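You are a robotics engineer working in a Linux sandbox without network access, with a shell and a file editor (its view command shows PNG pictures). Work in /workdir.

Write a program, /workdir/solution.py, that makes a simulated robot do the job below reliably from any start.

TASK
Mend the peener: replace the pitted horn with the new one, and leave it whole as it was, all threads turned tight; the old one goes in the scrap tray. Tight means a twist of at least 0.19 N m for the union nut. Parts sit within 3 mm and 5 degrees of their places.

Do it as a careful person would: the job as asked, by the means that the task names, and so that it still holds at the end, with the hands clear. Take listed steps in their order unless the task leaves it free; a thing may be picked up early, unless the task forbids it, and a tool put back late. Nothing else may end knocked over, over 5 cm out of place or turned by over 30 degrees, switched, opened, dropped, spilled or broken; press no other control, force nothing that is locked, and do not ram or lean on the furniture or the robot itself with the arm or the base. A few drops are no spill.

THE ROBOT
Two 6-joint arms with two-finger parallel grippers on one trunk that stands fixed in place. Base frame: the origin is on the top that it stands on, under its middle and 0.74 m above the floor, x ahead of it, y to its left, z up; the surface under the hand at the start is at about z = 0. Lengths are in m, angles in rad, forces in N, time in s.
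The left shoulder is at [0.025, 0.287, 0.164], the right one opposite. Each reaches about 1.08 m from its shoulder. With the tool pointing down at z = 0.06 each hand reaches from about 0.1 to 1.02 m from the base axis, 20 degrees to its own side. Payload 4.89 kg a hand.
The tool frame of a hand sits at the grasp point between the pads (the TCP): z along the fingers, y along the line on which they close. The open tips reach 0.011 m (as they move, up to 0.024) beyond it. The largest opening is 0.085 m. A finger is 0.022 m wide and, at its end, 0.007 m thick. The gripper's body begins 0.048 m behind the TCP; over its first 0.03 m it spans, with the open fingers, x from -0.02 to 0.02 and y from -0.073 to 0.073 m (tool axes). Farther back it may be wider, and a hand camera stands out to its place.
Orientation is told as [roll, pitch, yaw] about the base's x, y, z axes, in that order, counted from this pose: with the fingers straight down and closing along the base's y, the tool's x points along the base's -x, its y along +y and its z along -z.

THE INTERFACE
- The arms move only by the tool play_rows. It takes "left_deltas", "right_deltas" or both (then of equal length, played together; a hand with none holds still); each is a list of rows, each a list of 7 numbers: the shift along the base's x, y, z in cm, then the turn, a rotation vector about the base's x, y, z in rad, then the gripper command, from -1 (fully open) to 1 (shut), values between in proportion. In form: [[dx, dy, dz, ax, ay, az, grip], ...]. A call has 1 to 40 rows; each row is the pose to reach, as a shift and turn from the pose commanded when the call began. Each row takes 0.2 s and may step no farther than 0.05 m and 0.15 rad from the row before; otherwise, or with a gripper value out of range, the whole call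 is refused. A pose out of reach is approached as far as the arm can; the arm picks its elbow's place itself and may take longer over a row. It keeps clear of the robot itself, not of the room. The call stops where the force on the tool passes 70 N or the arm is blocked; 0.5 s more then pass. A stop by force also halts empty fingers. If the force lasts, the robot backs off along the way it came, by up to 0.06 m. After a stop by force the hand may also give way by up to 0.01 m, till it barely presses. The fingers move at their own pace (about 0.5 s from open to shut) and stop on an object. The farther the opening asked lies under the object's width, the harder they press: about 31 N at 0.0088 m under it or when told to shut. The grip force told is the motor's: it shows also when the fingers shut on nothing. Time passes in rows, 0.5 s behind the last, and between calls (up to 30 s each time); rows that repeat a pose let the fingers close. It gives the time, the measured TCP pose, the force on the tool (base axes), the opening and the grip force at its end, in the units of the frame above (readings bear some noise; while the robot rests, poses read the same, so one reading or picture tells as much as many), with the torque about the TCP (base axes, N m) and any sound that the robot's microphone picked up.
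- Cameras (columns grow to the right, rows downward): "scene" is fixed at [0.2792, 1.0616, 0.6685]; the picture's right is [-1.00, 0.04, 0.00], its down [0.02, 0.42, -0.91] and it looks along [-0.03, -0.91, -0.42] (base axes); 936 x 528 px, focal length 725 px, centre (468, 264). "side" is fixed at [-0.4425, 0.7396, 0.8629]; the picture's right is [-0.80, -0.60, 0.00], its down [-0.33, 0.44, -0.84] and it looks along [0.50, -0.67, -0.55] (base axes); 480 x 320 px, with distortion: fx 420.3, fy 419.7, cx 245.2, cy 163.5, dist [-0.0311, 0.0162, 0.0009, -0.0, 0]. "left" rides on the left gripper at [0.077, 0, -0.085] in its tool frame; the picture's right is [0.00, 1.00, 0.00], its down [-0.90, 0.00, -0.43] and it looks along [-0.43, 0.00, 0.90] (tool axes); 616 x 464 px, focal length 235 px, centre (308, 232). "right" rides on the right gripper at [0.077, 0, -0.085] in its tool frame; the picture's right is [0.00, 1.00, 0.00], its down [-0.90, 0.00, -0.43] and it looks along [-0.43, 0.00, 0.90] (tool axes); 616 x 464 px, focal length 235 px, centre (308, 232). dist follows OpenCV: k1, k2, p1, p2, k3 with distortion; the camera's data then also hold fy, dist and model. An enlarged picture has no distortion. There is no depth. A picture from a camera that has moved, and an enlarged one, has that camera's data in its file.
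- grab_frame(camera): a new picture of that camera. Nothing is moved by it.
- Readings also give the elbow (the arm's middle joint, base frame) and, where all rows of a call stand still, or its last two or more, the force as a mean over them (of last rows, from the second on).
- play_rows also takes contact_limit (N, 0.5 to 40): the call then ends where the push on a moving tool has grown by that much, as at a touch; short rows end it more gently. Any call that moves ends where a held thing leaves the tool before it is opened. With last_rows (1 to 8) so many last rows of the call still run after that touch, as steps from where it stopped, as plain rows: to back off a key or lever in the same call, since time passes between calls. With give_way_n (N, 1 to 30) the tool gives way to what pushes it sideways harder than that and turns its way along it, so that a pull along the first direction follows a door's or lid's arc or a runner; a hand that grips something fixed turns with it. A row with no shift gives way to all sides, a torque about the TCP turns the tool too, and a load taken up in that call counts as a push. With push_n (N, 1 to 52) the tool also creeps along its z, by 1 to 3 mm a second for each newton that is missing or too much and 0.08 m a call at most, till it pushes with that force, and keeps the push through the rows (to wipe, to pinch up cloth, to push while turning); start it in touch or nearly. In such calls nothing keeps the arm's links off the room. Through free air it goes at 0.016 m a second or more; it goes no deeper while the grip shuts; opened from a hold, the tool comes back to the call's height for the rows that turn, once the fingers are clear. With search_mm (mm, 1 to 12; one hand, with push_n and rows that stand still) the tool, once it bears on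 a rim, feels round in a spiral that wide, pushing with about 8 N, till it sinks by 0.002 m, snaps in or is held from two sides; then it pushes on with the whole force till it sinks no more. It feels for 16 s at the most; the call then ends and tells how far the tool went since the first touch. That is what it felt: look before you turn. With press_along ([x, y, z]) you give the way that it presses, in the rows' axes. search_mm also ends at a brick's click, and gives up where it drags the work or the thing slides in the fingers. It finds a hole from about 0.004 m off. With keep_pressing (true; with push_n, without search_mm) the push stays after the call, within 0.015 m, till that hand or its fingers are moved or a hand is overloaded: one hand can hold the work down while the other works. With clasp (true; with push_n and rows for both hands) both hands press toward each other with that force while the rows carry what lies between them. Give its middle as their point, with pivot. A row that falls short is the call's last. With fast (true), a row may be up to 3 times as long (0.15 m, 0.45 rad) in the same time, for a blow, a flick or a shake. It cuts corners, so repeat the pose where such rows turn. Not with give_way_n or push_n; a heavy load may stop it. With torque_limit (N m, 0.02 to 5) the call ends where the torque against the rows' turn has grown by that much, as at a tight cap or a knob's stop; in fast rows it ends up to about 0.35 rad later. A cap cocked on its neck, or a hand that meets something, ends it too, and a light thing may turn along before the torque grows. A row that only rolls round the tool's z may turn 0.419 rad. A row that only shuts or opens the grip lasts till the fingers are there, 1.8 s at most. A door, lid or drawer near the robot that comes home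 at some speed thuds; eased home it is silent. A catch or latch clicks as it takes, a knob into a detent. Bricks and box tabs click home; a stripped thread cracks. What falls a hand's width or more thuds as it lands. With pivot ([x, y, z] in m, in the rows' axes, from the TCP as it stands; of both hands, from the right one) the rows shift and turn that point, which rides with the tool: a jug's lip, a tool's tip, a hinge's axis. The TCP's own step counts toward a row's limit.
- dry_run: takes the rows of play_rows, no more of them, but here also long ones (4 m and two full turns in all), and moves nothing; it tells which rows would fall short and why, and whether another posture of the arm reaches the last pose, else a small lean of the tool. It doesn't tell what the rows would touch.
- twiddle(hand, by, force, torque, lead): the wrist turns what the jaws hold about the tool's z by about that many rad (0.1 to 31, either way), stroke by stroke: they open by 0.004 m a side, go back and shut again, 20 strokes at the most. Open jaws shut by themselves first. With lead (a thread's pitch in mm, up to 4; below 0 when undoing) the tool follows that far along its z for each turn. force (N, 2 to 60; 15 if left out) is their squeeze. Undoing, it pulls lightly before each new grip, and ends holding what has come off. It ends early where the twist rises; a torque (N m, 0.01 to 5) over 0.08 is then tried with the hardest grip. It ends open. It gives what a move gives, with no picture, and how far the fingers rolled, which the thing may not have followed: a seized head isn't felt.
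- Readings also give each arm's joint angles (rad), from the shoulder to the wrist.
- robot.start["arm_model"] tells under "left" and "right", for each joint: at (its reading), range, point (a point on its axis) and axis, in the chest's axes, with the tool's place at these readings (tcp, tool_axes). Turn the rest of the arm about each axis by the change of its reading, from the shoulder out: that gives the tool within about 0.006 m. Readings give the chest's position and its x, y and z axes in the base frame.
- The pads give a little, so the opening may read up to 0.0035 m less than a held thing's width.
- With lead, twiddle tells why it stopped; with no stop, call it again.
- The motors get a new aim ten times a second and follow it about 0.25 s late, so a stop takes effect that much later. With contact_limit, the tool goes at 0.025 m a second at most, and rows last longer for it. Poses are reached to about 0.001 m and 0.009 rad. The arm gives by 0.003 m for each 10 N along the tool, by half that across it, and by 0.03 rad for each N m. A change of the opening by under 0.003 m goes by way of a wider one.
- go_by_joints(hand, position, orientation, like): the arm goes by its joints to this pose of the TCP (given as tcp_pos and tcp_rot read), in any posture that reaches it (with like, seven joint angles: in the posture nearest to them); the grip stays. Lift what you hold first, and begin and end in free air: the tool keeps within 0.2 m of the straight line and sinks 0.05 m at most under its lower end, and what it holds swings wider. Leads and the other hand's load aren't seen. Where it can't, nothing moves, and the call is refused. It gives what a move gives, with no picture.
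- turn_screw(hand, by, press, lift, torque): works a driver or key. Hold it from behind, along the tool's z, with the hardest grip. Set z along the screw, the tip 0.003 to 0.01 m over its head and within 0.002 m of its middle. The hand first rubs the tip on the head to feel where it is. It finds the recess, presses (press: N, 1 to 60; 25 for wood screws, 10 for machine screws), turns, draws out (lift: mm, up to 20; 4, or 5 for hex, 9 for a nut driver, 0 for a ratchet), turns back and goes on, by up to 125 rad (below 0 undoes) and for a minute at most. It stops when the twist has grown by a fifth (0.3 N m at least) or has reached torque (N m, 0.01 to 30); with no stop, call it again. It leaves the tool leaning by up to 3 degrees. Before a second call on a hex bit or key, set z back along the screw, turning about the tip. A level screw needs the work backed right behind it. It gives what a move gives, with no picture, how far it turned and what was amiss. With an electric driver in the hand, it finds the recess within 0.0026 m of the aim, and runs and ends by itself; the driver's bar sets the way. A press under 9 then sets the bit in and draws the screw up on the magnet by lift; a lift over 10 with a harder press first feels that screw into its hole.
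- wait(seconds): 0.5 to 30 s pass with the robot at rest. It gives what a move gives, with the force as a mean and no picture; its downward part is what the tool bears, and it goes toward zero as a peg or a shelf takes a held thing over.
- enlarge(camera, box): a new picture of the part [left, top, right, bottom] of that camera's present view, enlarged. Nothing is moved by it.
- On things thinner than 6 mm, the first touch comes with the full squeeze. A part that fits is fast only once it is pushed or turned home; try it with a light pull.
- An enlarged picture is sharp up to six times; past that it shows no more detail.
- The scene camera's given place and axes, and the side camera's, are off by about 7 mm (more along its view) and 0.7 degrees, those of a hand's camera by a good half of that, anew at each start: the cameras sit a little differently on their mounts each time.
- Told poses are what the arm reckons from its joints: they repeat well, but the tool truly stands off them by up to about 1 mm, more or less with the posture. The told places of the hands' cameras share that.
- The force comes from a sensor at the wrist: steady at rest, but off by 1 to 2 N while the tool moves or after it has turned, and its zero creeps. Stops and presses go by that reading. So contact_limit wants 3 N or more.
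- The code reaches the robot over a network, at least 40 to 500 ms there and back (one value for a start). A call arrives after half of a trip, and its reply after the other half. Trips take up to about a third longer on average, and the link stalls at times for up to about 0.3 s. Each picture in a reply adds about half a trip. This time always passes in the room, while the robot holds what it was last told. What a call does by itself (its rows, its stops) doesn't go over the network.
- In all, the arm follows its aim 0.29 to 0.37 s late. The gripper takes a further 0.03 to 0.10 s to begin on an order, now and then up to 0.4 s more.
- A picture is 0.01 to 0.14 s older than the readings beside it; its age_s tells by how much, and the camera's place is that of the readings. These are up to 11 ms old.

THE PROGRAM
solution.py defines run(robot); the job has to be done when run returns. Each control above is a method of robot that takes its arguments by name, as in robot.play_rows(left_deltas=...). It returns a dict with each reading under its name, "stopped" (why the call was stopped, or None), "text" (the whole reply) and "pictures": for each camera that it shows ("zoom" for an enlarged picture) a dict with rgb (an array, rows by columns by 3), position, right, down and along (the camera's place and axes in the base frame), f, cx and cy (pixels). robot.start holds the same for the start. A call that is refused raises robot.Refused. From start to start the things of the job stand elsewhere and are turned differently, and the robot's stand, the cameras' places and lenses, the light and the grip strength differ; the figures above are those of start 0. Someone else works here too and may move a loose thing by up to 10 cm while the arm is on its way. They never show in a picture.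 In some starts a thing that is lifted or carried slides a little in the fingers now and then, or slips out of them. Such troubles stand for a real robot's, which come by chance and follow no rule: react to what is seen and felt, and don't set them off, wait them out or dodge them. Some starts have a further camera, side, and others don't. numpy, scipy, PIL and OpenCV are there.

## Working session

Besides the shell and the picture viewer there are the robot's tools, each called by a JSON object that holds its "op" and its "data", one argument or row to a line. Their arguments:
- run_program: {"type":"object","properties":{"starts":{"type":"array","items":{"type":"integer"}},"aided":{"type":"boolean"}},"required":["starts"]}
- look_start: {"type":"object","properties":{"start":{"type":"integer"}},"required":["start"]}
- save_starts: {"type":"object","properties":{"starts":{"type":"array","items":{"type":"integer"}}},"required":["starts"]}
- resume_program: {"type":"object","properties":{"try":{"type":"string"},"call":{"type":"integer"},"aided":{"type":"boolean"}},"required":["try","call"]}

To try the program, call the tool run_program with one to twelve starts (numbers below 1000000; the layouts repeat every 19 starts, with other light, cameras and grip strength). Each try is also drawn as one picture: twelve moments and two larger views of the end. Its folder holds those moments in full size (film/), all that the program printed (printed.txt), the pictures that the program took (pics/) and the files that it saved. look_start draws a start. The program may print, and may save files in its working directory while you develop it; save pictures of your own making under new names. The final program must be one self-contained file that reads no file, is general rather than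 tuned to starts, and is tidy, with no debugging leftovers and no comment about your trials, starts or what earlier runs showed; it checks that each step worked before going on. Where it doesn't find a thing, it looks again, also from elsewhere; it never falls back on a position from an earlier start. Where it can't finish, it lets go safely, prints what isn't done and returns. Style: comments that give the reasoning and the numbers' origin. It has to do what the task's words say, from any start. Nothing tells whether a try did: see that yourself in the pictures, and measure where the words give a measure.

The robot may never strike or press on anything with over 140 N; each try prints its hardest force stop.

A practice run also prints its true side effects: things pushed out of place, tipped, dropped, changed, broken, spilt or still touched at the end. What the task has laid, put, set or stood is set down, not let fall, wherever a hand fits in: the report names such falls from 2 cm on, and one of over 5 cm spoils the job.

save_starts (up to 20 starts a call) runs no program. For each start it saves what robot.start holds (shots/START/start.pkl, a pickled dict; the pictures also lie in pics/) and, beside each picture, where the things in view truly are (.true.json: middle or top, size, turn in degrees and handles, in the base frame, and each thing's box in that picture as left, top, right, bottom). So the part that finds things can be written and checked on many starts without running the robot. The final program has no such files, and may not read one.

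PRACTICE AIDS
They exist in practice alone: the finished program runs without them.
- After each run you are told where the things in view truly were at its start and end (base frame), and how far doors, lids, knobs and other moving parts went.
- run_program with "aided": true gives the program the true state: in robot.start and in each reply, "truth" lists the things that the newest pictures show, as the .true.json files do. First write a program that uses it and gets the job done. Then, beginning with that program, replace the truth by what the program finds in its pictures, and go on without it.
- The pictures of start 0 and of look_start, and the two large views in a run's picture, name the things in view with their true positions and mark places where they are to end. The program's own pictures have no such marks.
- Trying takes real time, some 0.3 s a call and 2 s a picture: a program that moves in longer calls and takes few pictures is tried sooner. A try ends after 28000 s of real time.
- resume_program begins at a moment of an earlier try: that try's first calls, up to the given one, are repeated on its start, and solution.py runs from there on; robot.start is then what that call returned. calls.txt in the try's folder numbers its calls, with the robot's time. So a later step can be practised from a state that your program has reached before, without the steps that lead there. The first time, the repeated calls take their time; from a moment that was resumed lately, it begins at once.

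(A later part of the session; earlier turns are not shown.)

```bash
cd /workdir && cp solution.py dev/final_v2.py; for r in 024_start307 024_start309 021_start212; do echo $r; tail -75 runs/$r/calls.txt | awk '{printf "%s:%.1f%s ", $1, $2-p, substr($4,1,1); p=$2}'; echo; done; grep -h "turned" runs/02[03]_*/log.txt | awk '{printf "%s ", $2}'
```

```text
024_start307
224:389.4p 225:0.2d 226:1.0p 227:0.2e 228:4.0p 229:0.2e 230:1.2p 231:1.0p 232:1.8p 233:1.2p 234:2.7p 235:2.8p 236:2.8p 237:2.6p 238:1.1p 239:3.6p 240:1.2p 241:2.7p 242:2.8p 243:2.8p 244:2.6p 245:1.1p 246:3.7p 247:1.2p 248:2.8p 249:2.7p 250:2.8p 251:2.6p 252:1.1p 253:3.6p 254:1.2p 255:2.8p 256:2.8p 257:2.8p 258:2.7p 259:1.1p 260:3.6p 261:1.2p 262:2.7p 263:1.0p 264:3.4p 265:3.4p 266:3.4p 267:2.9p 268:1.2p 269:2.6p 270:1.5p 271:1.0p 272:1.0p 273:1.0p 274:1.0p 275:0.9p 276:1.0p 277:1.0p 278:1.0p 279:1.1p 280:2.0p 281:0.2e 282:0.4d 283:3.8p 284:0.2g 285:0.4d 286:1.8p 287:0.1g 288:0.4d 289:2.0p 290:0.2g 291:4.7p 292:0.5d 293:2.8p 294:0.2e 295:0.3e 296:1.3p 297:1.0p 298:1.6p 
024_start309
220:375.3p 221:0.1d 222:0.9p 223:0.1e 224:3.9p 225:0.1e 226:1.1p 227:2.5p 228:1.1p 229:2.8p 230:2.7p 231:2.7p 232:2.5p 233:1.1p 234:3.5p 235:1.1p 236:2.7p 237:2.8p 238:2.7p 239:2.5p 240:1.1p 241:3.5p 242:1.1p 243:2.7p 244:2.8p 245:2.7p 246:2.5p 247:1.1p 248:3.5p 249:1.1p 250:2.7p 251:2.8p 252:2.6p 253:2.6p 254:1.1p 255:3.6p 256:1.1p 257:2.8p 258:1.1p 259:3.3p 260:3.3p 261:3.3p 262:2.4p 263:1.1p 264:2.6p 265:1.1p 266:0.9p 267:1.0p 268:0.9p 269:0.9p 270:0.9p 271:1.0p 272:0.9p 273:0.9p 274:0.9p 275:1.2p 276:1.9p 277:0.1e 278:0.3d 279:3.6p 280:0.1g 281:0.2d 282:1.7p 283:0.1g 284:0.2d 285:1.9p 286:0.1g 287:4.4p 288:0.5d 289:2.1p 290:0.1e 291:0.2e 292:1.2p 293:0.9p 294:1.6p 
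021_start212
227:425.5e 228:1.5p 229:0.3d 230:1.1p 231:0.4e 232:4.1p 233:0.3e 234:1.4p 235:2.0p 236:1.3p 237:2.9p 238:2.9p 239:3.0p 240:2.7p 241:1.3p 242:3.7p 243:1.4p 244:2.9p 245:2.9p 246:3.0p 247:2.7p 248:1.7p 249:3.7p 250:1.4p 251:2.9p 252:2.9p 253:2.9p 254:2.8p 255:1.3p 256:3.7p 257:1.3p 258:3.0p 259:2.9p 260:2.9p 261:2.7p 262:1.4p 263:3.7p 264:1.3p 265:3.0p 266:1.1p 267:3.5p 268:3.5p 269:3.6p 270:2.9p 271:1.3p 272:2.7p 273:1.3p 274:1.2p 275:1.1p 276:1.1p 277:1.1p 278:1.2p 279:1.1p 280:1.1p 281:1.1p 282:1.4p 283:2.1p 284:0.3e 285:0.6d 286:3.9p 287:0.3g 288:0.5d 289:1.9p 290:0.3g 291:0.5d 292:2.1p 293:0.4g 294:5.0p 295:0.6d 296:2.9p 297:0.3e 298:0.5e 299:1.6p 300:1.1p 301:1.7p 
24.89 24.90 24.88 24.91 24.85 24.90 24.88 24.91 24.95 24.87 24.93 24.96 24.96 24.86 24.88 25.03 24.86 24.84 24.96 24.98 25.03 24.86 25.06 24.88 
```

```bash
cd /workdir && cmp solution.py dev/final_v2.py && echo same && wc -l solution.py && python3 -m py_compile solution.py && echo ok
```

```text
same
1683 solution.py
ok
```

{"op": "run_program", "data": {
  "starts": [316,317,318,319,320,321,322,416,435,454,473,492]
}}

```text
start 316: the program ran to its end; ended at 610 s after 319 calls; force stops 0; side effects: none; picture: runs/025_start316/film.png
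truly, at the start (base frame, m): horn middle [0.267, -0.091, 0.04], turned 99.0 degrees; shot chamber middle [0.275, -0.05, 0.121], turned -90.0 degrees; union nut middle [0.275, -0.05, 0.092], turned -90.0 degrees; pitted horn middle [0.275, -0.05, 0.093], turned -90.0 degrees; scrap tray top [0.345, -0.27, 0.004], turned -90.0 degrees; leaflet middle [0.551, 0.039, 0.133], turned -99.0 degrees; horn stand middle [0.335, 0.15, 0.015], turned -90.0 degrees; grease tub middle [0.645, -0.66, 0.045], turned -105.0 degrees
truly, at the end (base frame, m): horn middle [0.275, -0.05, 0.093], turned 99.0 degrees; shot chamber middle [0.275, -0.05, 0.121], turned -91.0 degrees; union nut middle [0.275, -0.05, 0.092], turned 23.0 degrees; pitted horn middle [0.359, -0.263, 0.016], turned -72.0 degrees; scrap tray top [0.345, -0.27, 0.004], turned -90.0 degrees; scrap tray middle [0.345, -0.27, 0.014], turned -90.0 degrees; leaflet middle [0.551, 0.039, 0.133], turned -99.0 degrees
While putting on the union nut: it isn't where it was.
The union nut is down, and has taken a twist of 0.33 N m.
The peener is mended, and the pitted horn is in the scrap tray.

start 317: the program ran to its end; ended at 648 s after 357 calls; force stops 0; side effects: none; picture: runs/025_start317/film.png
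truly, at the start (base frame, m): horn middle [0.115, 0.133, 0.028], turned -161.0 degrees; shot chamber middle [0.175, 0.0, 0.121], turned -90.0 degrees; union nut middle [0.175, 0.0, 0.092], turned -90.0 degrees; pitted horn middle [0.175, 0.0, 0.093], turned -90.0 degrees; scrap tray top [0.245, -0.22, 0.004], turned -90.0 degrees; leaflet middle [0.46, 0.001, 0.133], turned -83.0 degrees; scrap tray middle [0.245, -0.22, 0.014], turned -90.0 degrees; grease tub middle [0.545, -0.61, 0.045], turned -105.0 degrees
truly, at the end (base frame, m): horn middle [0.175, 0.0, 0.093], turned -151.0 degrees; shot chamber middle [0.175, 0.0, 0.121], turned -133.0 degrees; union nut middle [0.175, 0.0, 0.092], turned 15.0 degrees; pitted horn middle [0.244, -0.208, 0.015], turned 9.0 degrees; scrap tray top [0.245, -0.22, 0.004], turned -90.0 degrees; scrap tray middle [0.245, -0.22, 0.014], turned -90.0 degrees; leaflet middle [0.46, 0.001, 0.133], turned -83.0 degrees
While taking off the shot chamber: the part has slipped out of the fingers.
While putting on the new horn: the part has slipped out of the fingers.
While putting on the guide sleeve: the part has slipped out of the fingers.
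The union nut is down, and has taken a twist of 0.32 N m.
The peener is mended, and the pitted horn is in the scrap tray.

start 318: the program ran to its end; ended at 572 s after 340 calls; force stops 0; side effects: none; picture: runs/025_start318/film.png
truly, at the start (base frame, m): horn middle [0.323, 0.269, 0.042], turned -137.0 degrees; shot chamber middle [0.325, 0.05, 0.121], turned -90.0 degrees; union nut middle [0.325, 0.05, 0.092], turned -90.0 degrees; scrap tray top [0.395, -0.17, 0.004], turned -90.0 degrees; leaflet middle [0.604, -0.009, 0.133], turned -86.0 degrees; scrap tray middle [0.395, -0.17, 0.014], turned -90.0 degrees; horn stand middle [0.306, 0.231, 0.015], turned -74.0 degrees; sleeve carton middle [0.69, 0.63, 0.03], turned -83.0 degrees
truly, at the end (base frame, m): horn middle [0.325, 0.05, 0.093], turned -137.0 degrees; shot chamber middle [0.325, 0.05, 0.121], turned -104.0 degrees; union nut middle [0.325, 0.05, 0.092], turned 27.0 degrees; pitted horn middle [0.396, -0.166, 0.015], turned 26.0 degrees; scrap tray top [0.395, -0.17, 0.004], turned -90.0 degrees; scrap tray middle [0.395, -0.17, 0.014], turned -90.0 degrees; leaflet middle [0.604, -0.009, 0.133], turned -86.0 degrees
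While scrapping the pitted horn: it isn't where it was.
While putting on the shot chamber: it isn't where it was.
The union nut is down, and has taken a twist of 0.30 N m.
The peener is mended, and the pitted horn is in the scrap tray.

start 319: the program ran to its end; ended at 634 s after 322 calls; force stops 0; side effects: none; picture: runs/025_start319/film.png
truly, at the start (base frame, m): horn middle [0.223, 0.124, 0.028], turned -79.0 degrees; shot chamber middle [0.275, 0.0, 0.121], turned -90.0 degrees; union nut middle [0.275, 0.0, 0.092], turned -90.0 degrees; scrap tray top [0.345, -0.22, 0.004], turned -90.0 degrees; leaflet middle [0.536, -0.063, 0.133], turned -93.0 degrees; horn stand middle [0.335, 0.2, 0.015], turned -90.0 degrees; scrap tray middle [0.345, -0.22, 0.014], turned -90.0 degrees
truly, at the end (base frame, m): horn middle [0.275, 0.0, 0.093], turned -79.0 degrees; shot chamber middle [0.275, -0.001, 0.121], turned -90.0 degrees; union nut middle [0.275, 0.0, 0.092], turned -7.0 degrees; pitted horn middle [0.356, -0.218, 0.016], turned -76.0 degrees; scrap tray top [0.345, -0.22, 0.004], turned -90.0 degrees; scrap tray middle [0.345, -0.22, 0.014], turned -90.0 degrees; leaflet middle [0.536, -0.063, 0.133], turned -93.0 degrees
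While putting on the union nut: it isn't where it was.
The union nut is down, and has taken a twist of 0.31 N m.
The peener is mended, and the pitted horn is in the scrap tray.

start 320: the program ran to its end; ended at 503 s after 301 calls; force stops 0; side effects: none; picture: runs/025_start320/film.png
truly, at the start (base frame, m): horn middle [0.321, 0.127, 0.028], turned -96.0 degrees; shot chamber middle [0.275, 0.0, 0.121], turned -90.0 degrees; union nut middle [0.275, 0.0, 0.092], turned -90.0 degrees; scrap tray top [0.345, -0.22, 0.004], turned -90.0 degrees; leaflet middle [0.557, 0.111, 0.133], turned -103.0 degrees; scrap tray middle [0.345, -0.22, 0.014], turned -90.0 degrees
truly, at the end (base frame, m): horn middle [0.275, 0.0, 0.093], turned -96.0 degrees; shot chamber middle [0.275, 0.0, 0.121], turned -91.0 degrees; union nut middle [0.275, 0.0, 0.092], turned 20.0 degrees; pitted horn middle [0.358, -0.219, 0.016], turned -75.0 degrees; scrap tray top [0.345, -0.22, 0.004], turned -90.0 degrees; scrap tray middle [0.345, -0.22, 0.014], turned -90.0 degrees; leaflet middle [0.557, 0.111, 0.133], turned -103.0 degrees
The union nut is down, and has taken a twist of 0.32 N m.
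The peener is mended, and the pitted horn is in the scrap tray.

start 321: the program ran to its end; ended at 581 s after 300 calls; force stops 0; side effects: none; picture: runs/025_start321/film.png
truly, at the start (base frame, m): horn middle [0.325, -0.117, 0.011], turned 7.0 degrees; shot chamber middle [0.325, 0.0, 0.121], turned -90.0 degrees; union nut middle [0.325, 0.0, 0.092], turned -90.0 degrees; scrap tray top [0.395, -0.22, 0.004], turned -90.0 degrees; leaflet middle [0.609, -0.009, 0.133], turned -95.0 degrees; horn stand middle [0.385, 0.2, 0.015], turned -90.0 degrees; scrap tray middle [0.395, -0.22, 0.014], turned -90.0 degrees
truly, at the end (base frame, m): shot chamber middle [0.325, 0.0, 0.121], turned -90.0 degrees; union nut middle [0.325, 0.0, 0.092], turned 9.0 degrees; pitted horn middle [0.406, -0.215, 0.016], turned -73.0 degrees; scrap tray top [0.395, -0.22, 0.004], turned -90.0 degrees; scrap tray middle [0.395, -0.22, 0.014], turned -90.0 degrees; leaflet middle [0.609, -0.009, 0.133], turned -95.0 degrees
The union nut is down, and has taken a twist of 0.33 N m.
The peener is mended, and the pitted horn is in the scrap tray.

start 322: the program ran to its end; ended at 566 s after 344 calls; force stops 0; side effects: none; picture: runs/025_start322/film.png
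truly, at the start (base frame, m): horn middle [0.132, 0.122, 0.028], turned 39.0 degrees; shot chamber middle [0.125, 0.05, 0.121], turned -90.0 degrees; union nut middle [0.125, 0.05, 0.092], turned -90.0 degrees; pitted horn middle [0.125, 0.05, 0.093], turned -90.0 degrees; scrap tray top [0.195, -0.17, 0.004], turned -90.0 degrees; leaflet middle [0.376, -0.057, 0.133], turned -91.0 degrees; sleeve carton middle [0.49, 0.63, 0.03], turned -83.0 degrees
truly, at the end (base frame, m): horn middle [0.125, 0.05, 0.093], turned 39.0 degrees; shot chamber middle [0.125, 0.051, 0.121], turned -96.0 degrees; union nut middle [0.125, 0.05, 0.092], turned 8.0 degrees; pitted horn middle [0.206, -0.17, 0.016], turned -56.0 degrees; scrap tray top [0.195, -0.17, 0.004], turned -90.0 degrees; scrap tray middle [0.195, -0.17, 0.014], turned -90.0 degrees; leaflet middle [0.376, -0.057, 0.133], turned -91.0 degrees
While putting on the guide sleeve: it isn't where it was.
The union nut is down, and has taken a twist of 0.31 N m.
The peener is mended, and the pitted horn is in the scrap tray.

start 416: the program ran to its end; ended at 524 s after 299 calls; force stops 0; side effects: none; picture: runs/025_start416/film.png
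truly, at the start (base frame, m): horn middle [0.325, -0.117, 0.011], turned 7.0 degrees; shot chamber middle [0.325, 0.0, 0.121], turned -90.0 degrees; union nut middle [0.325, 0.0, 0.092], turned -90.0 degrees; scrap tray top [0.395, -0.22, 0.004], turned -90.0 degrees; scrap tray middle [0.395, -0.22, 0.014], turned -90.0 degrees; leaflet middle [0.609, -0.009, 0.133], turned -95.0 degrees; horn stand middle [0.385, 0.2, 0.015], turned -90.0 degrees
truly, at the end (base frame, m): horn middle [0.325, 0.0, 0.093], turned -12.0 degrees; shot chamber middle [0.325, -0.001, 0.121], turned -90.0 degrees; union nut middle [0.325, 0.0, 0.092], turned 10.0 degrees; pitted horn middle [0.399, -0.217, 0.016], turned -73.0 degrees; scrap tray top [0.395, -0.22, 0.004], turned -90.0 degrees; scrap tray middle [0.395, -0.22, 0.014], turned -90.0 degrees; leaflet middle [0.609, -0.009, 0.133], turned -95.0 degrees
The union nut is down, and has taken a twist of 0.34 N m.
The peener is mended, and the pitted horn is in the scrap tray.

start 435: the program ran to its end; ended at 617 s after 332 calls; force stops 0; side effects: none; picture: runs/025_start435/film.png
truly, at the start (base frame, m): horn middle [0.325, -0.117, 0.011], turned 7.0 degrees; shot chamber middle [0.325, 0.0, 0.121], turned -90.0 degrees; union nut middle [0.325, 0.0, 0.092], turned -90.0 degrees; pitted horn middle [0.325, 0.0, 0.093], turned -90.0 degrees; scrap tray top [0.395, -0.22, 0.004], turned -90.0 degrees; scrap tray middle [0.395, -0.22, 0.014], turned -90.0 degrees; leaflet middle [0.609, -0.009, 0.133], turned -95.0 degrees; horn stand middle [0.385, 0.2, 0.015], turned -90.0 degrees
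truly, at the end (base frame, m): horn middle [0.325, 0.0, 0.093], turned -11.0 degrees; shot chamber middle [0.325, 0.0, 0.121], turned -90.0 degrees; union nut middle [0.325, 0.0, 0.092], turned -160.0 degrees; pitted horn middle [0.399, -0.224, 0.016], turned 73.0 degrees; scrap tray top [0.395, -0.22, 0.004], turned -90.0 degrees; scrap tray middle [0.395, -0.22, 0.014], turned -90.0 degrees; leaflet middle [0.617, -0.011, 0.133], turned -96.0 degrees
While putting on the union nut: the part has slipped out of the fingers.
The union nut is down, and has taken a twist of 0.32 N m.
The peener is mended, and the pitted horn is in the scrap tray.

start 454: the program ran to its end; ended at 504 s after 298 calls; force stops 0; side effects: none; picture: runs/025_start454/film.png
truly, at the start (base frame, m): horn middle [0.325, -0.117, 0.011], turned 7.0 degrees; shot chamber middle [0.325, 0.0, 0.121], turned -90.0 degrees; union nut middle [0.325, 0.0, 0.092], turned -90.0 degrees; scrap tray top [0.395, -0.22, 0.004], turned -90.0 degrees; leaflet middle [0.609, -0.009, 0.133], turned -95.0 degrees; scrap tray middle [0.395, -0.22, 0.014], turned -90.0 degrees; horn stand middle [0.385, 0.2, 0.015], turned -90.0 degrees
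truly, at the end (base frame, m): horn middle [0.325, 0.0, 0.093], turned -11.0 degrees; shot chamber middle [0.324, 0.0, 0.121], turned -90.0 degrees; union nut middle [0.325, 0.0, 0.092], turned 7.0 degrees; pitted horn middle [0.406, -0.215, 0.016], turned -73.0 degrees; scrap tray top [0.395, -0.22, 0.004], turned -90.0 degrees; scrap tray middle [0.395, -0.22, 0.014], turned -90.0 degrees; leaflet middle [0.609, -0.009, 0.133], turned -95.0 degrees
The union nut is down, and has taken a twist of 0.34 N m.
The peener is mended, and the pitted horn is in the scrap tray.

start 473: the program ran to its end; ended at 567 s after 319 calls; force stops 0; side effects: none; picture: runs/025_start473/film.png
truly, at the start (base frame, m): horn middle [0.325, -0.117, 0.011], turned 7.0 degrees; shot chamber middle [0.325, 0.0, 0.121], turned -90.0 degrees; union nut middle [0.325, 0.0, 0.092], turned -90.0 degrees; scrap tray top [0.395, -0.22, 0.004], turned -90.0 degrees; leaflet middle [0.609, -0.009, 0.133], turned -95.0 degrees; horn stand middle [0.385, 0.2, 0.015], turned -90.0 degrees; grease tub middle [0.695, -0.61, 0.045], turned -105.0 degrees
truly, at the end (base frame, m): horn middle [0.325, 0.0, 0.093], turned -13.0 degrees; shot chamber middle [0.325, 0.0, 0.121], turned -90.0 degrees; union nut middle [0.325, 0.0, 0.092], turned 10.0 degrees; pitted horn middle [0.404, -0.215, 0.016], turned -74.0 degrees; scrap tray top [0.395, -0.22, 0.004], turned -90.0 degrees; scrap tray middle [0.395, -0.22, 0.014], turned -90.0 degrees; leaflet middle [0.609, -0.009, 0.133], turned -95.0 degrees
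While putting on the guide sleeve: the part has slipped out of the fingers.
The union nut is down, and has taken a twist of 0.32 N m.
The peener is mended, and the pitted horn is in the scrap tray.

start 492: the program ran to its end; ended at 509 s after 292 calls; force stops 0; side effects: none; picture: runs/025_start492/film.png
truly, at the start (base frame, m): horn middle [0.325, -0.117, 0.011], turned 7.0 degrees; shot chamber middle [0.325, 0.0, 0.121], turned -90.0 degrees; union nut middle [0.325, 0.0, 0.092], turned -90.0 degrees; scrap tray top [0.395, -0.22, 0.004], turned -90.0 degrees; leaflet middle [0.609, -0.009, 0.133], turned -95.0 degrees; horn stand middle [0.385, 0.2, 0.015], turned -90.0 degrees; scrap tray middle [0.395, -0.22, 0.014], turned -90.0 degrees
truly, at the end (base frame, m): horn middle [0.325, 0.0, 0.093], turned -12.0 degrees; shot chamber middle [0.325, 0.0, 0.121], turned -91.0 degrees; union nut middle [0.325, 0.0, 0.092], turned 11.0 degrees; pitted horn middle [0.399, -0.216, 0.016], turned -74.0 degrees; scrap tray top [0.395, -0.22, 0.004], turned -90.0 degrees; scrap tray middle [0.395, -0.22, 0.014], turned -90.0 degrees; leaflet middle [0.609, -0.009, 0.133], turned -95.0 degrees
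The union nut is down, and has taken a twist of 0.32 N m.
The peener is mended, and the pitted horn is in the scrap tray.
```

View /workdir/runs/025_start321/film.png

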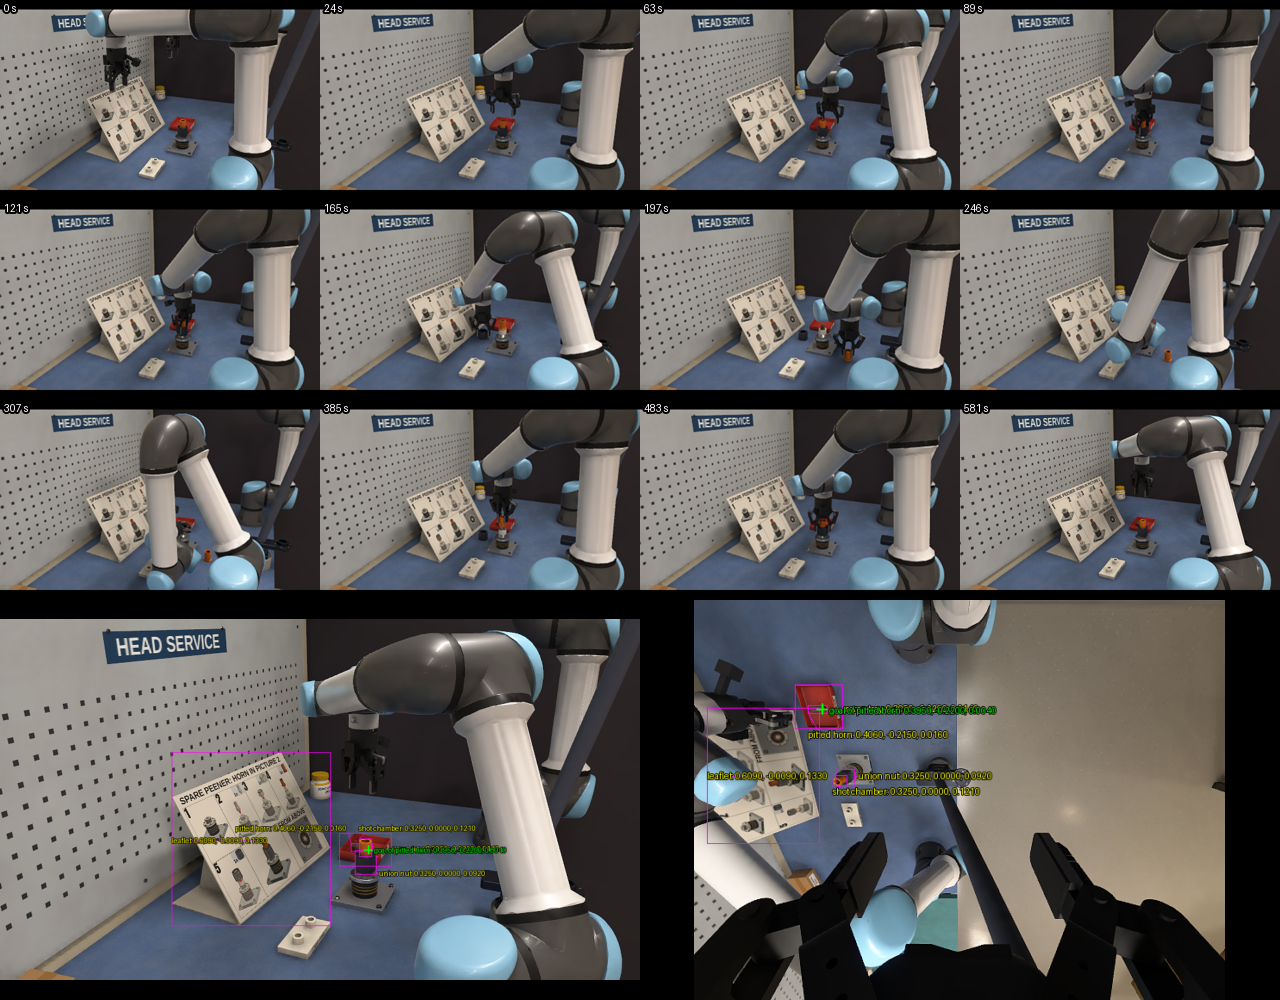

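View /workdir/runs/025_start435/film.png

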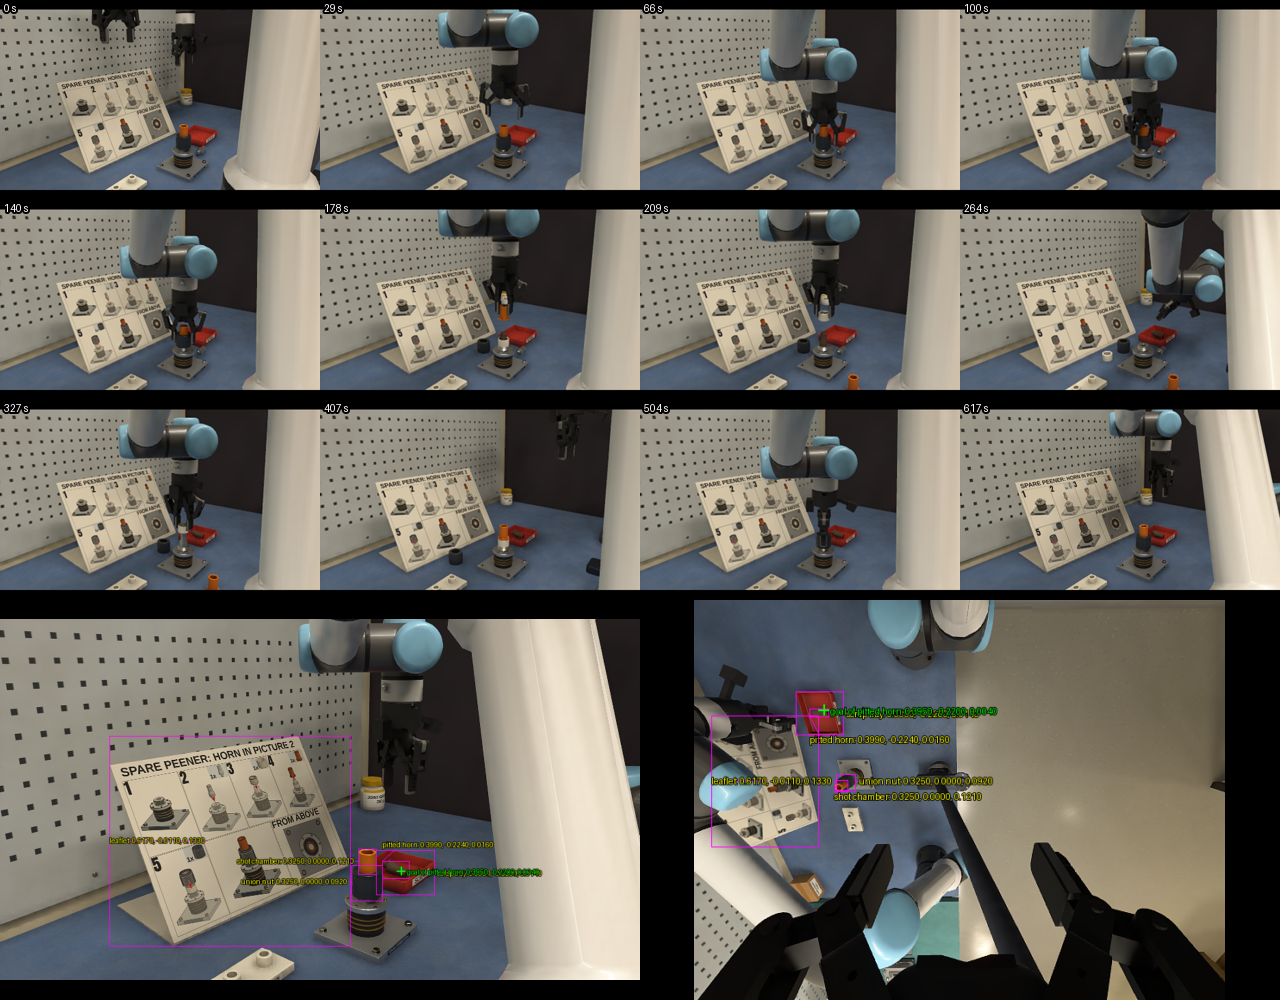

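View /workdir/runs/025_start317/film.png

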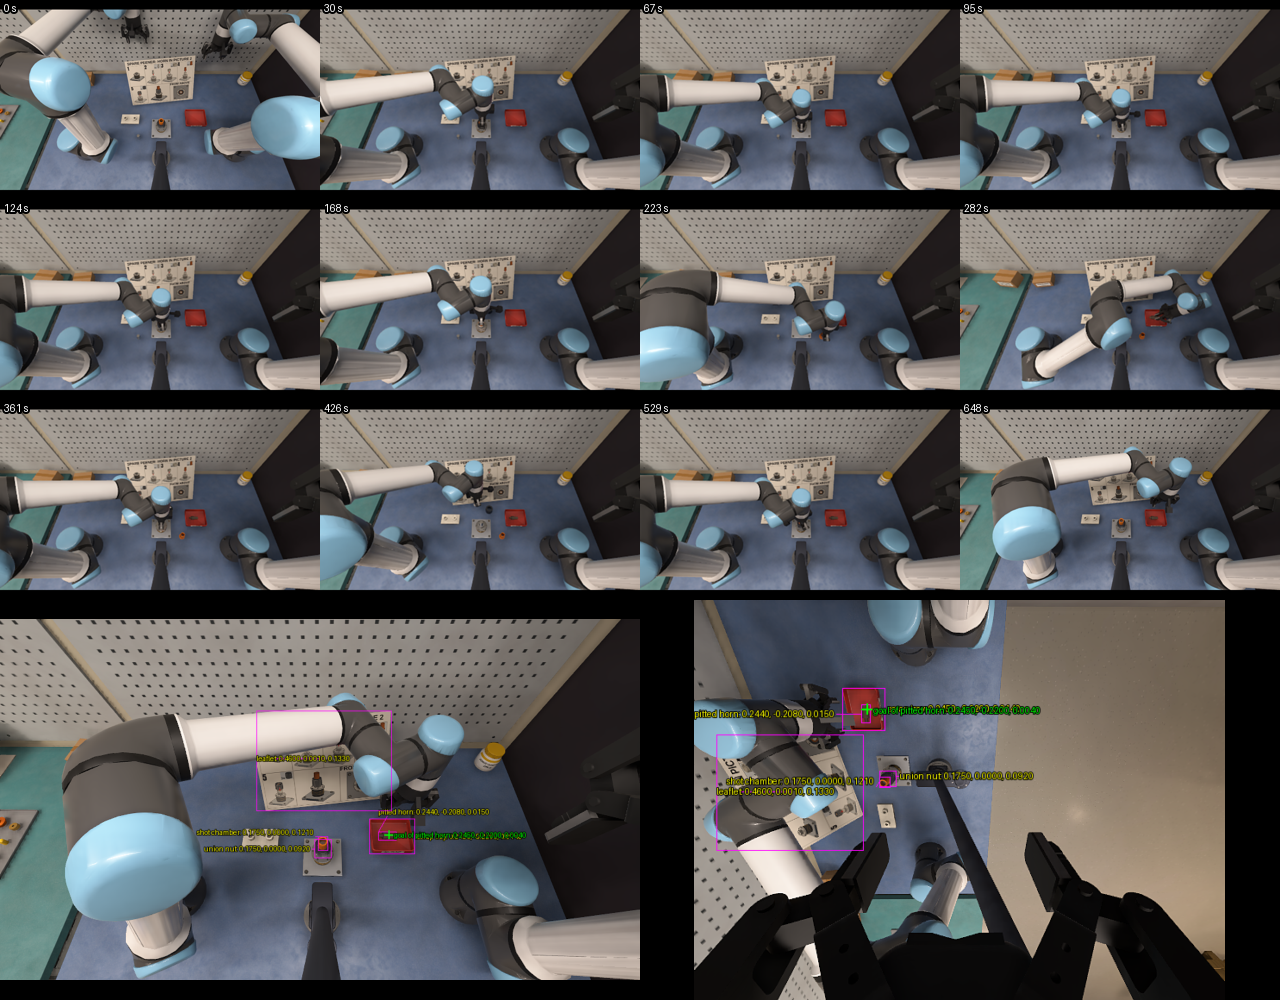

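View /workdir/runs/025_start473/film.png

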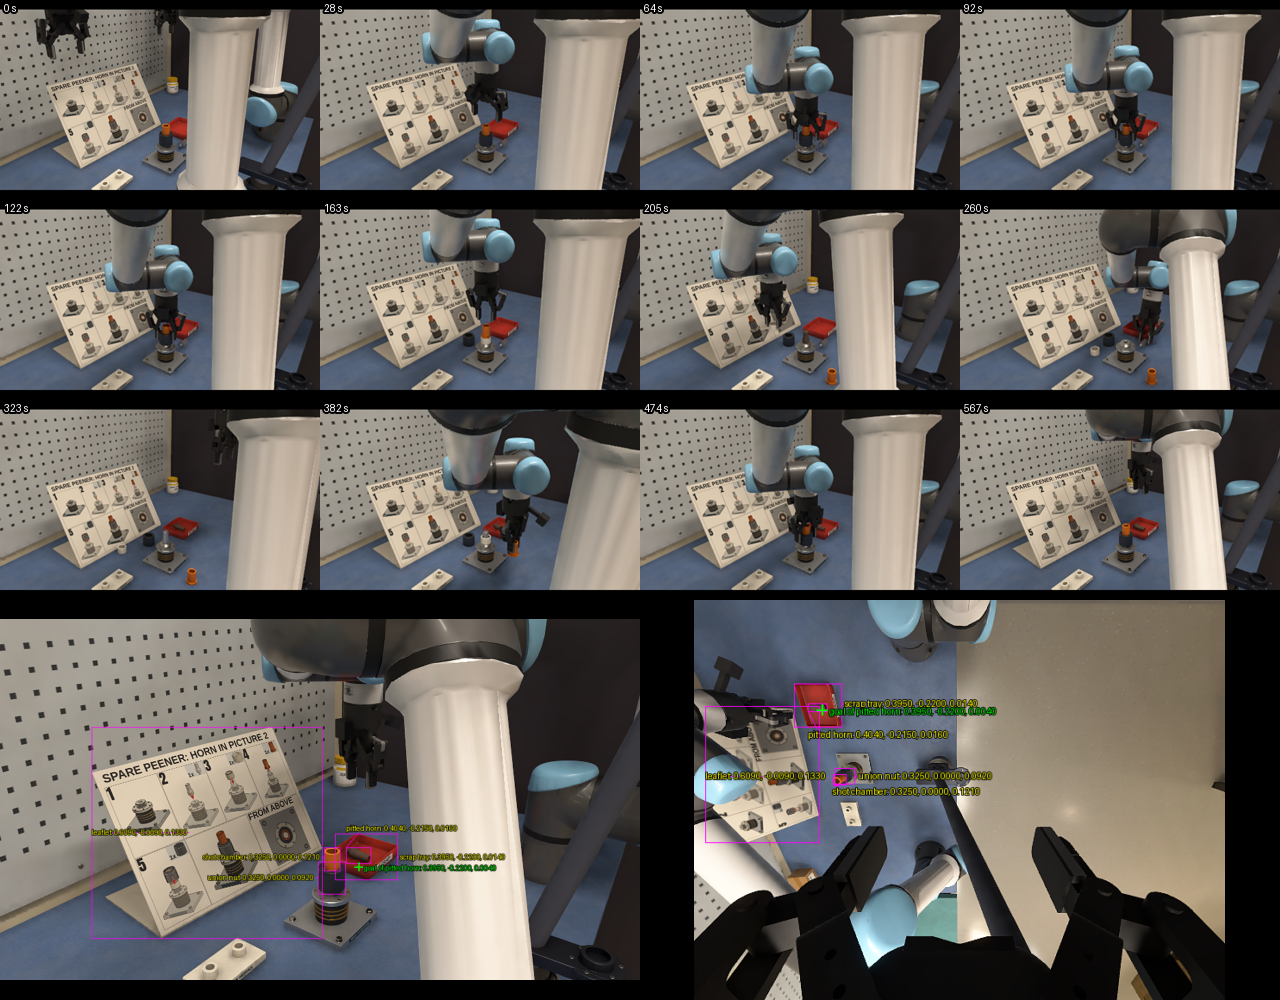

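```bash
cd /workdir && ls runs/025_start321/film runs/025_start321/pics | head -150; echo; ls runs/025_start435/film; ls runs/025_start435/pics | tr '\n' ' '; echo; sed -n '215,300p' runs/025_start435/calls.txt | cut -c1-200
```

```text
runs/025_start321/film:
00_0s.png
01_24s.png
02_63s.png
03_89s.png
04_121s.png
05_165s.png
06_197s.png
07_246s.png
08_307s.png
09_385s.png
10_483s.png
11_581s.png

runs/025_start321/pics:
000_left.json
000_left.png
000_right.json
000_right.png
000_scene.json
000_scene.png
000_side.json
000_side.png
008_left.json
008_left.png
012_left.json
012_left.png
015_left.json
015_left.png
020_zoom.json
020_zoom.png
024_zoom.json
024_zoom.png
028_zoom.json
028_zoom.png
031_zoom.json
031_zoom.png
036_zoom.json
036_zoom.png
040_zoom.json
040_zoom.png
045_zoom.json
045_zoom.png
048_zoom.json
048_zoom.png
080_zoom.json
080_zoom.png
084_zoom.json
084_zoom.png
085_left.json
085_left.png
092_zoom.json
092_zoom.png
097_zoom.json
097_zoom.png
099_zoom.json
099_zoom.png
102_zoom.json
102_zoom.png
106_zoom.json
106_zoom.png
107_left.json
107_left.png
114_zoom.json
114_zoom.png
118_zoom.json
118_zoom.png
121_zoom.json
121_zoom.png
124_zoom.json
124_zoom.png
128_zoom.json
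128_zoom.png
129_left.json
129_left.png
136_zoom.json
136_zoom.png
140_zoom.json
140_zoom.png
143_zoom.json
143_zoom.png
146_zoom.json
146_zoom.png
149_zoom.json
149_zoom.png
150_left.json
150_left.png
157_zoom.json
157_zoom.png
162_zoom.json
162_zoom.png
164_zoom.json
164_zoom.png
168_zoom.json
168_zoom.png
171_zoom.json
171_zoom.png
172_zoom.json
172_zoom.png
174_zoom.json
174_zoom.png
186_zoom.json
186_zoom.png
191_zoom.json
191_zoom.png
193_zoom.json
193_zoom.png
196_zoom.json
196_zoom.png
199_zoom.json
199_zoom.png
200_zoom.json
200_zoom.png
203_zoom.json
203_zoom.png
210_zoom.json
210_zoom.png
214_zoom.json
214_zoom.png
217_zoom.json
217_zoom.png
220_zoom.json
220_zoom.png
223_zoom.json
223_zoom.png
224_zoom.json
224_zoom.png
226_zoom.json
226_zoom.png
236_zoom.json
236_zoom.png
240_zoom.json
240_zoom.png
242_zoom.json
242_zoom.png
246_zoom.json
246_zoom.png
249_zoom.json
249_zoom.png
250_zoom.json
250_zoom.png
252_zoom.json
252_zoom.png
260_zoom.json
260_zoom.png
264_zoom.json
264_zoom.png
266_zoom.json
266_zoom.png
324_zoom.json

00_0s.png
01_29s.png
02_66s.png
03_100s.png
04_140s.png
05_178s.png
06_209s.png
07_264s.png
08_327s.png
09_407s.png
10_504s.png
11_617s.png
000_left.json 000_left.png 000_right.json 000_right.png 000_scene.json 000_scene.png 000_side.json 000_side.png 008_left.json 008_left.png 011_left.json 011_left.png 015_left.json 015_left.png 020_zoom.json 020_zoom.png 023_zoom.json 023_zoom.png 027_zoom.json 027_zoom.png 030_zoom.json 030_zoom.png 035_zoom.json 035_zoom.png 039_zoom.json 039_zoom.png 044_zoom.json 044_zoom.png 047_zoom.json 047_zoom.png 078_zoom.json 078_zoom.png 082_zoom.json 082_zoom.png 083_left.json 083_left.png 090_zoom.json 090_zoom.png 095_zoom.json 095_zoom.png 097_zoom.json 097_zoom.png 100_zoom.json 100_zoom.png 104_zoom.json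 104_zoom.png 105_left.json 105_left.png 112_zoom.json 112_zoom.png 116_zoom.json 116_zoom.png 119_zoom.json 119_zoom.png 122_zoom.json 122_zoom.png 126_zoom.json 126_zoom.png 127_left.json 127_left.png 134_zoom.json 134_zoom.png 138_zoom.json 138_zoom.png 141_zoom.json 141_zoom.png 144_zoom.json 144_zoom.png 147_zoom.json 147_zoom.png 148_left.json 148_left.png 155_zoom.json 155_zoom.png 160_zoom.json 160_zoom.png 162_zoom.json 162_zoom.png 167_zoom.json 167_zoom.png 170_zoom.json 170_zoom.png 171_zoom.json 171_zoom.png 173_zoom.json 173_zoom.png 181_zoom.json 181_zoom.png 185_zoom.json 185_zoom.png 188_zoom.json 188_zoom.png 191_zoom.json 191_zoom.png 194_zoom.json 194_zoom.png 195_zoom.json 195_zoom.png 197_zoom.json 197_zoom.png 207_zoom.json 207_zoom.png 211_zoom.json 211_zoom.png 214_zoom.json 214_zoom.png 217_zoom.json 217_zoom.png 220_zoom.json 220_zoom.png 221_zoom.json 221_zoom.png 223_zoom.json 223_zoom.png 235_zoom.json 235_zoom.png 239_zoom.json 239_zoom.png 242_zoom.json 242_zoom.png 245_zoom.json 245_zoom.png 251_left.json 251_left.png 254_left.json 254_left.png 258_left.json 258_left.png 262_zoom.json 262_zoom.png 266_zoom.json 266_zoom.png 270_zoom.json 270_zoom.png 272_zoom.json 272_zoom.png 276_zoom.json 276_zoom.png 280_zoom.json 280_zoom.png 281_zoom.json 281_zoom.png 283_zoom.json 283_zoom.png 290_zoom.json 290_zoom.png 294_zoom.json 294_zoom.png 297_zoom.json 297_zoom.png 357_zoom.json 357_zoom.png 360_left.json 360_left.png 363_left.json 363_left.png 366_left.json 366_left.png 370_zoom.json 370_zoom.png 371_zoom.json 371_zoom.png 
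215 398.4 s dry_run
216 401.4 s play_rows
217 401.7 s grab_frame
218 402.1 s dry_run
219 403.9 s play_rows
220 404.1 s grab_frame
221 404.5 s dry_run
222 406.6 s play_rows
223 406.8 s grab_frame
224 422.2 s play_rows
225 422.8 s dry_run
226 425.6 s play_rows
227 425.9 s enlarge
228 426.6 s dry_run
229 430.2 s play_rows
230 430.5 s enlarge
231 436.4 s play_rows
232 436.6 s dry_run
233 437.8 s play_rows
234 438.1 s enlarge
235 442.1 s play_rows
236 442.4 s enlarge
237 443.6 s play_rows
238 444.9 s play_rows
239 450.1 s play_rows
240 450.7 s enlarge
241 451.4 s dry_run
242 454.1 s play_rows
243 454.3 s enlarge
244 454.7 s enlarge
245 459.0 s play_rows
246 459.3 s enlarge
247 460.6 s play_rows
248 463.5 s play_rows
249 465.4 s play_rows
250 467.9 s play_rows
251 469.2 s play_rows
252 471.1 s play_rows
253 471.3 s enlarge
254 472.7 s play_rows
255 473.0 s dry_run
256 474.0 s play_rows
257 474.3 s enlarge
258 478.4 s play_rows
259 478.6 s enlarge
260 479.9 s play_rows
261 482.2 s play_rows
262 483.4 s play_rows
263 486.3 s play_rows
264 489.2 s play_rows
265 492.0 s play_rows
266 494.7 s play_rows
267 496.0 s play_rows
268 499.6 s play_rows
269 500.9 s play_rows
270 503.8 s play_rows
271 506.6 s play_rows
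272 509.5 s play_rows
273 512.2 s play_rows
274 513.9 s play_rows
275 517.5 s play_rows
276 518.8 s play_rows
277 521.7 s play_rows
278 524.5 s play_rows
279 527.4 s play_rows
280 530.1 s play_rows
281 531.3 s play_rows
282 535.0 s play_rows
283 536.3 s play_rows
284 539.1 s play_rows
285 542.2 s play_rows
286 545.1 s play_rows
287 547.8 s play_rows
288 549.0 s play_rows
289 552.7 s play_rows
290 554.0 s play_rows
291 556.8 s play_rows
292 557.9 s play_rows
293 561.3 s play_rows
294 564.9 s play_rows
295 568.4 s play_rows
296 571.3 s play_rows
297 572.6 s play_rows
298 575.2 s play_rows
299 576.5 s play_rows
300 577.6 s play_rows
```

```bash
cd /workdir && cat > dev/sheet2.py <<'EOF'
import sys
from PIL import Image, ImageDraw
out=sys.argv[1]; files=sys.argv[2:]
W,H=400,300; n=len(files); c=4; r=(n+c-1)//c
S=Image.new('RGB',(W*c,H*r))
for i,f in enumerate(files):
    im=Image.open(f).convert('RGB'); im.thumbnail((W,H))
    S.paste(im,(W*(i%c),H*(i//c)))
    ImageDraw.Draw(S).text((W*(i%c)+3,H*(i//c)+3),f.split('/')[-1],fill=(255,255,0))
S.save(out)
EOF
p=runs/025_start321/pics; python3 dev/sheet2.py dev/s321.png $p/{186,191,193,196,199,200,203,210,214,217,226,236}_zoom.png
p=runs/025_start435/pics; python3 dev/sheet2.py dev/s435.png $p/{239,242,245}_zoom.png $p/{251,254,258}_left.png $p/{262,266,270,272,276,280}_zoom.png
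python3 - <<'EOF'
import cv2, numpy as np, glob
fs=sorted(glob.glob('/workdir/runs/025_start435/film/*.png'))
a=cv2.imread(fs[0],0); print(a.shape)
h,w=a.shape
x0,x1,y0,y1=int(w*0.21),int(w*0.36),int(h*0.42),int(h*0.85)
t=a[y0:y1,x0:x1]
for f in fs:
    b=cv2.imread(f,0)
    r=cv2.matchTemplate(b,t,cv2.TM_CCOEFF_NORMED); _,v,_,l=cv2.minMaxLoc(r)
    print(f.split('/')[-1], l[0]-x0,l[1]-y0, round(v,3))
EOF
sed -n '200,216p' runs/025_start435/calls.txt
```

```text
(400, 640)
00_0s.png 0 0 1.0
01_29s.png 0 0 0.929
02_66s.png 0 0 0.954
03_100s.png 0 0 0.954
04_140s.png 0 0 0.953
05_178s.png 0 0 0.916
06_209s.png 0 0 0.923
07_264s.png 0 0 0.956
08_327s.png 0 0 0.939
09_407s.png -3 -1 0.914
10_504s.png -3 -1 0.93
11_617s.png -3 -1 0.884
200 375.3 s play_rows
201 376.9 s play_rows
202 377.2 s enlarge
203 379.3 s play_rows
204 379.5 s dry_run
205 381.6 s play_rows
206 381.8 s enlarge
207 385.9 s play_rows
208 386.1 s enlarge
209 387.6 s play_rows
210 392.8 s play_rows
211 393.4 s enlarge
212 394.1 s dry_run
213 396.9 s play_rows
214 398.1 s play_rows
215 398.4 s dry_run
216 401.4 s play_rows
```

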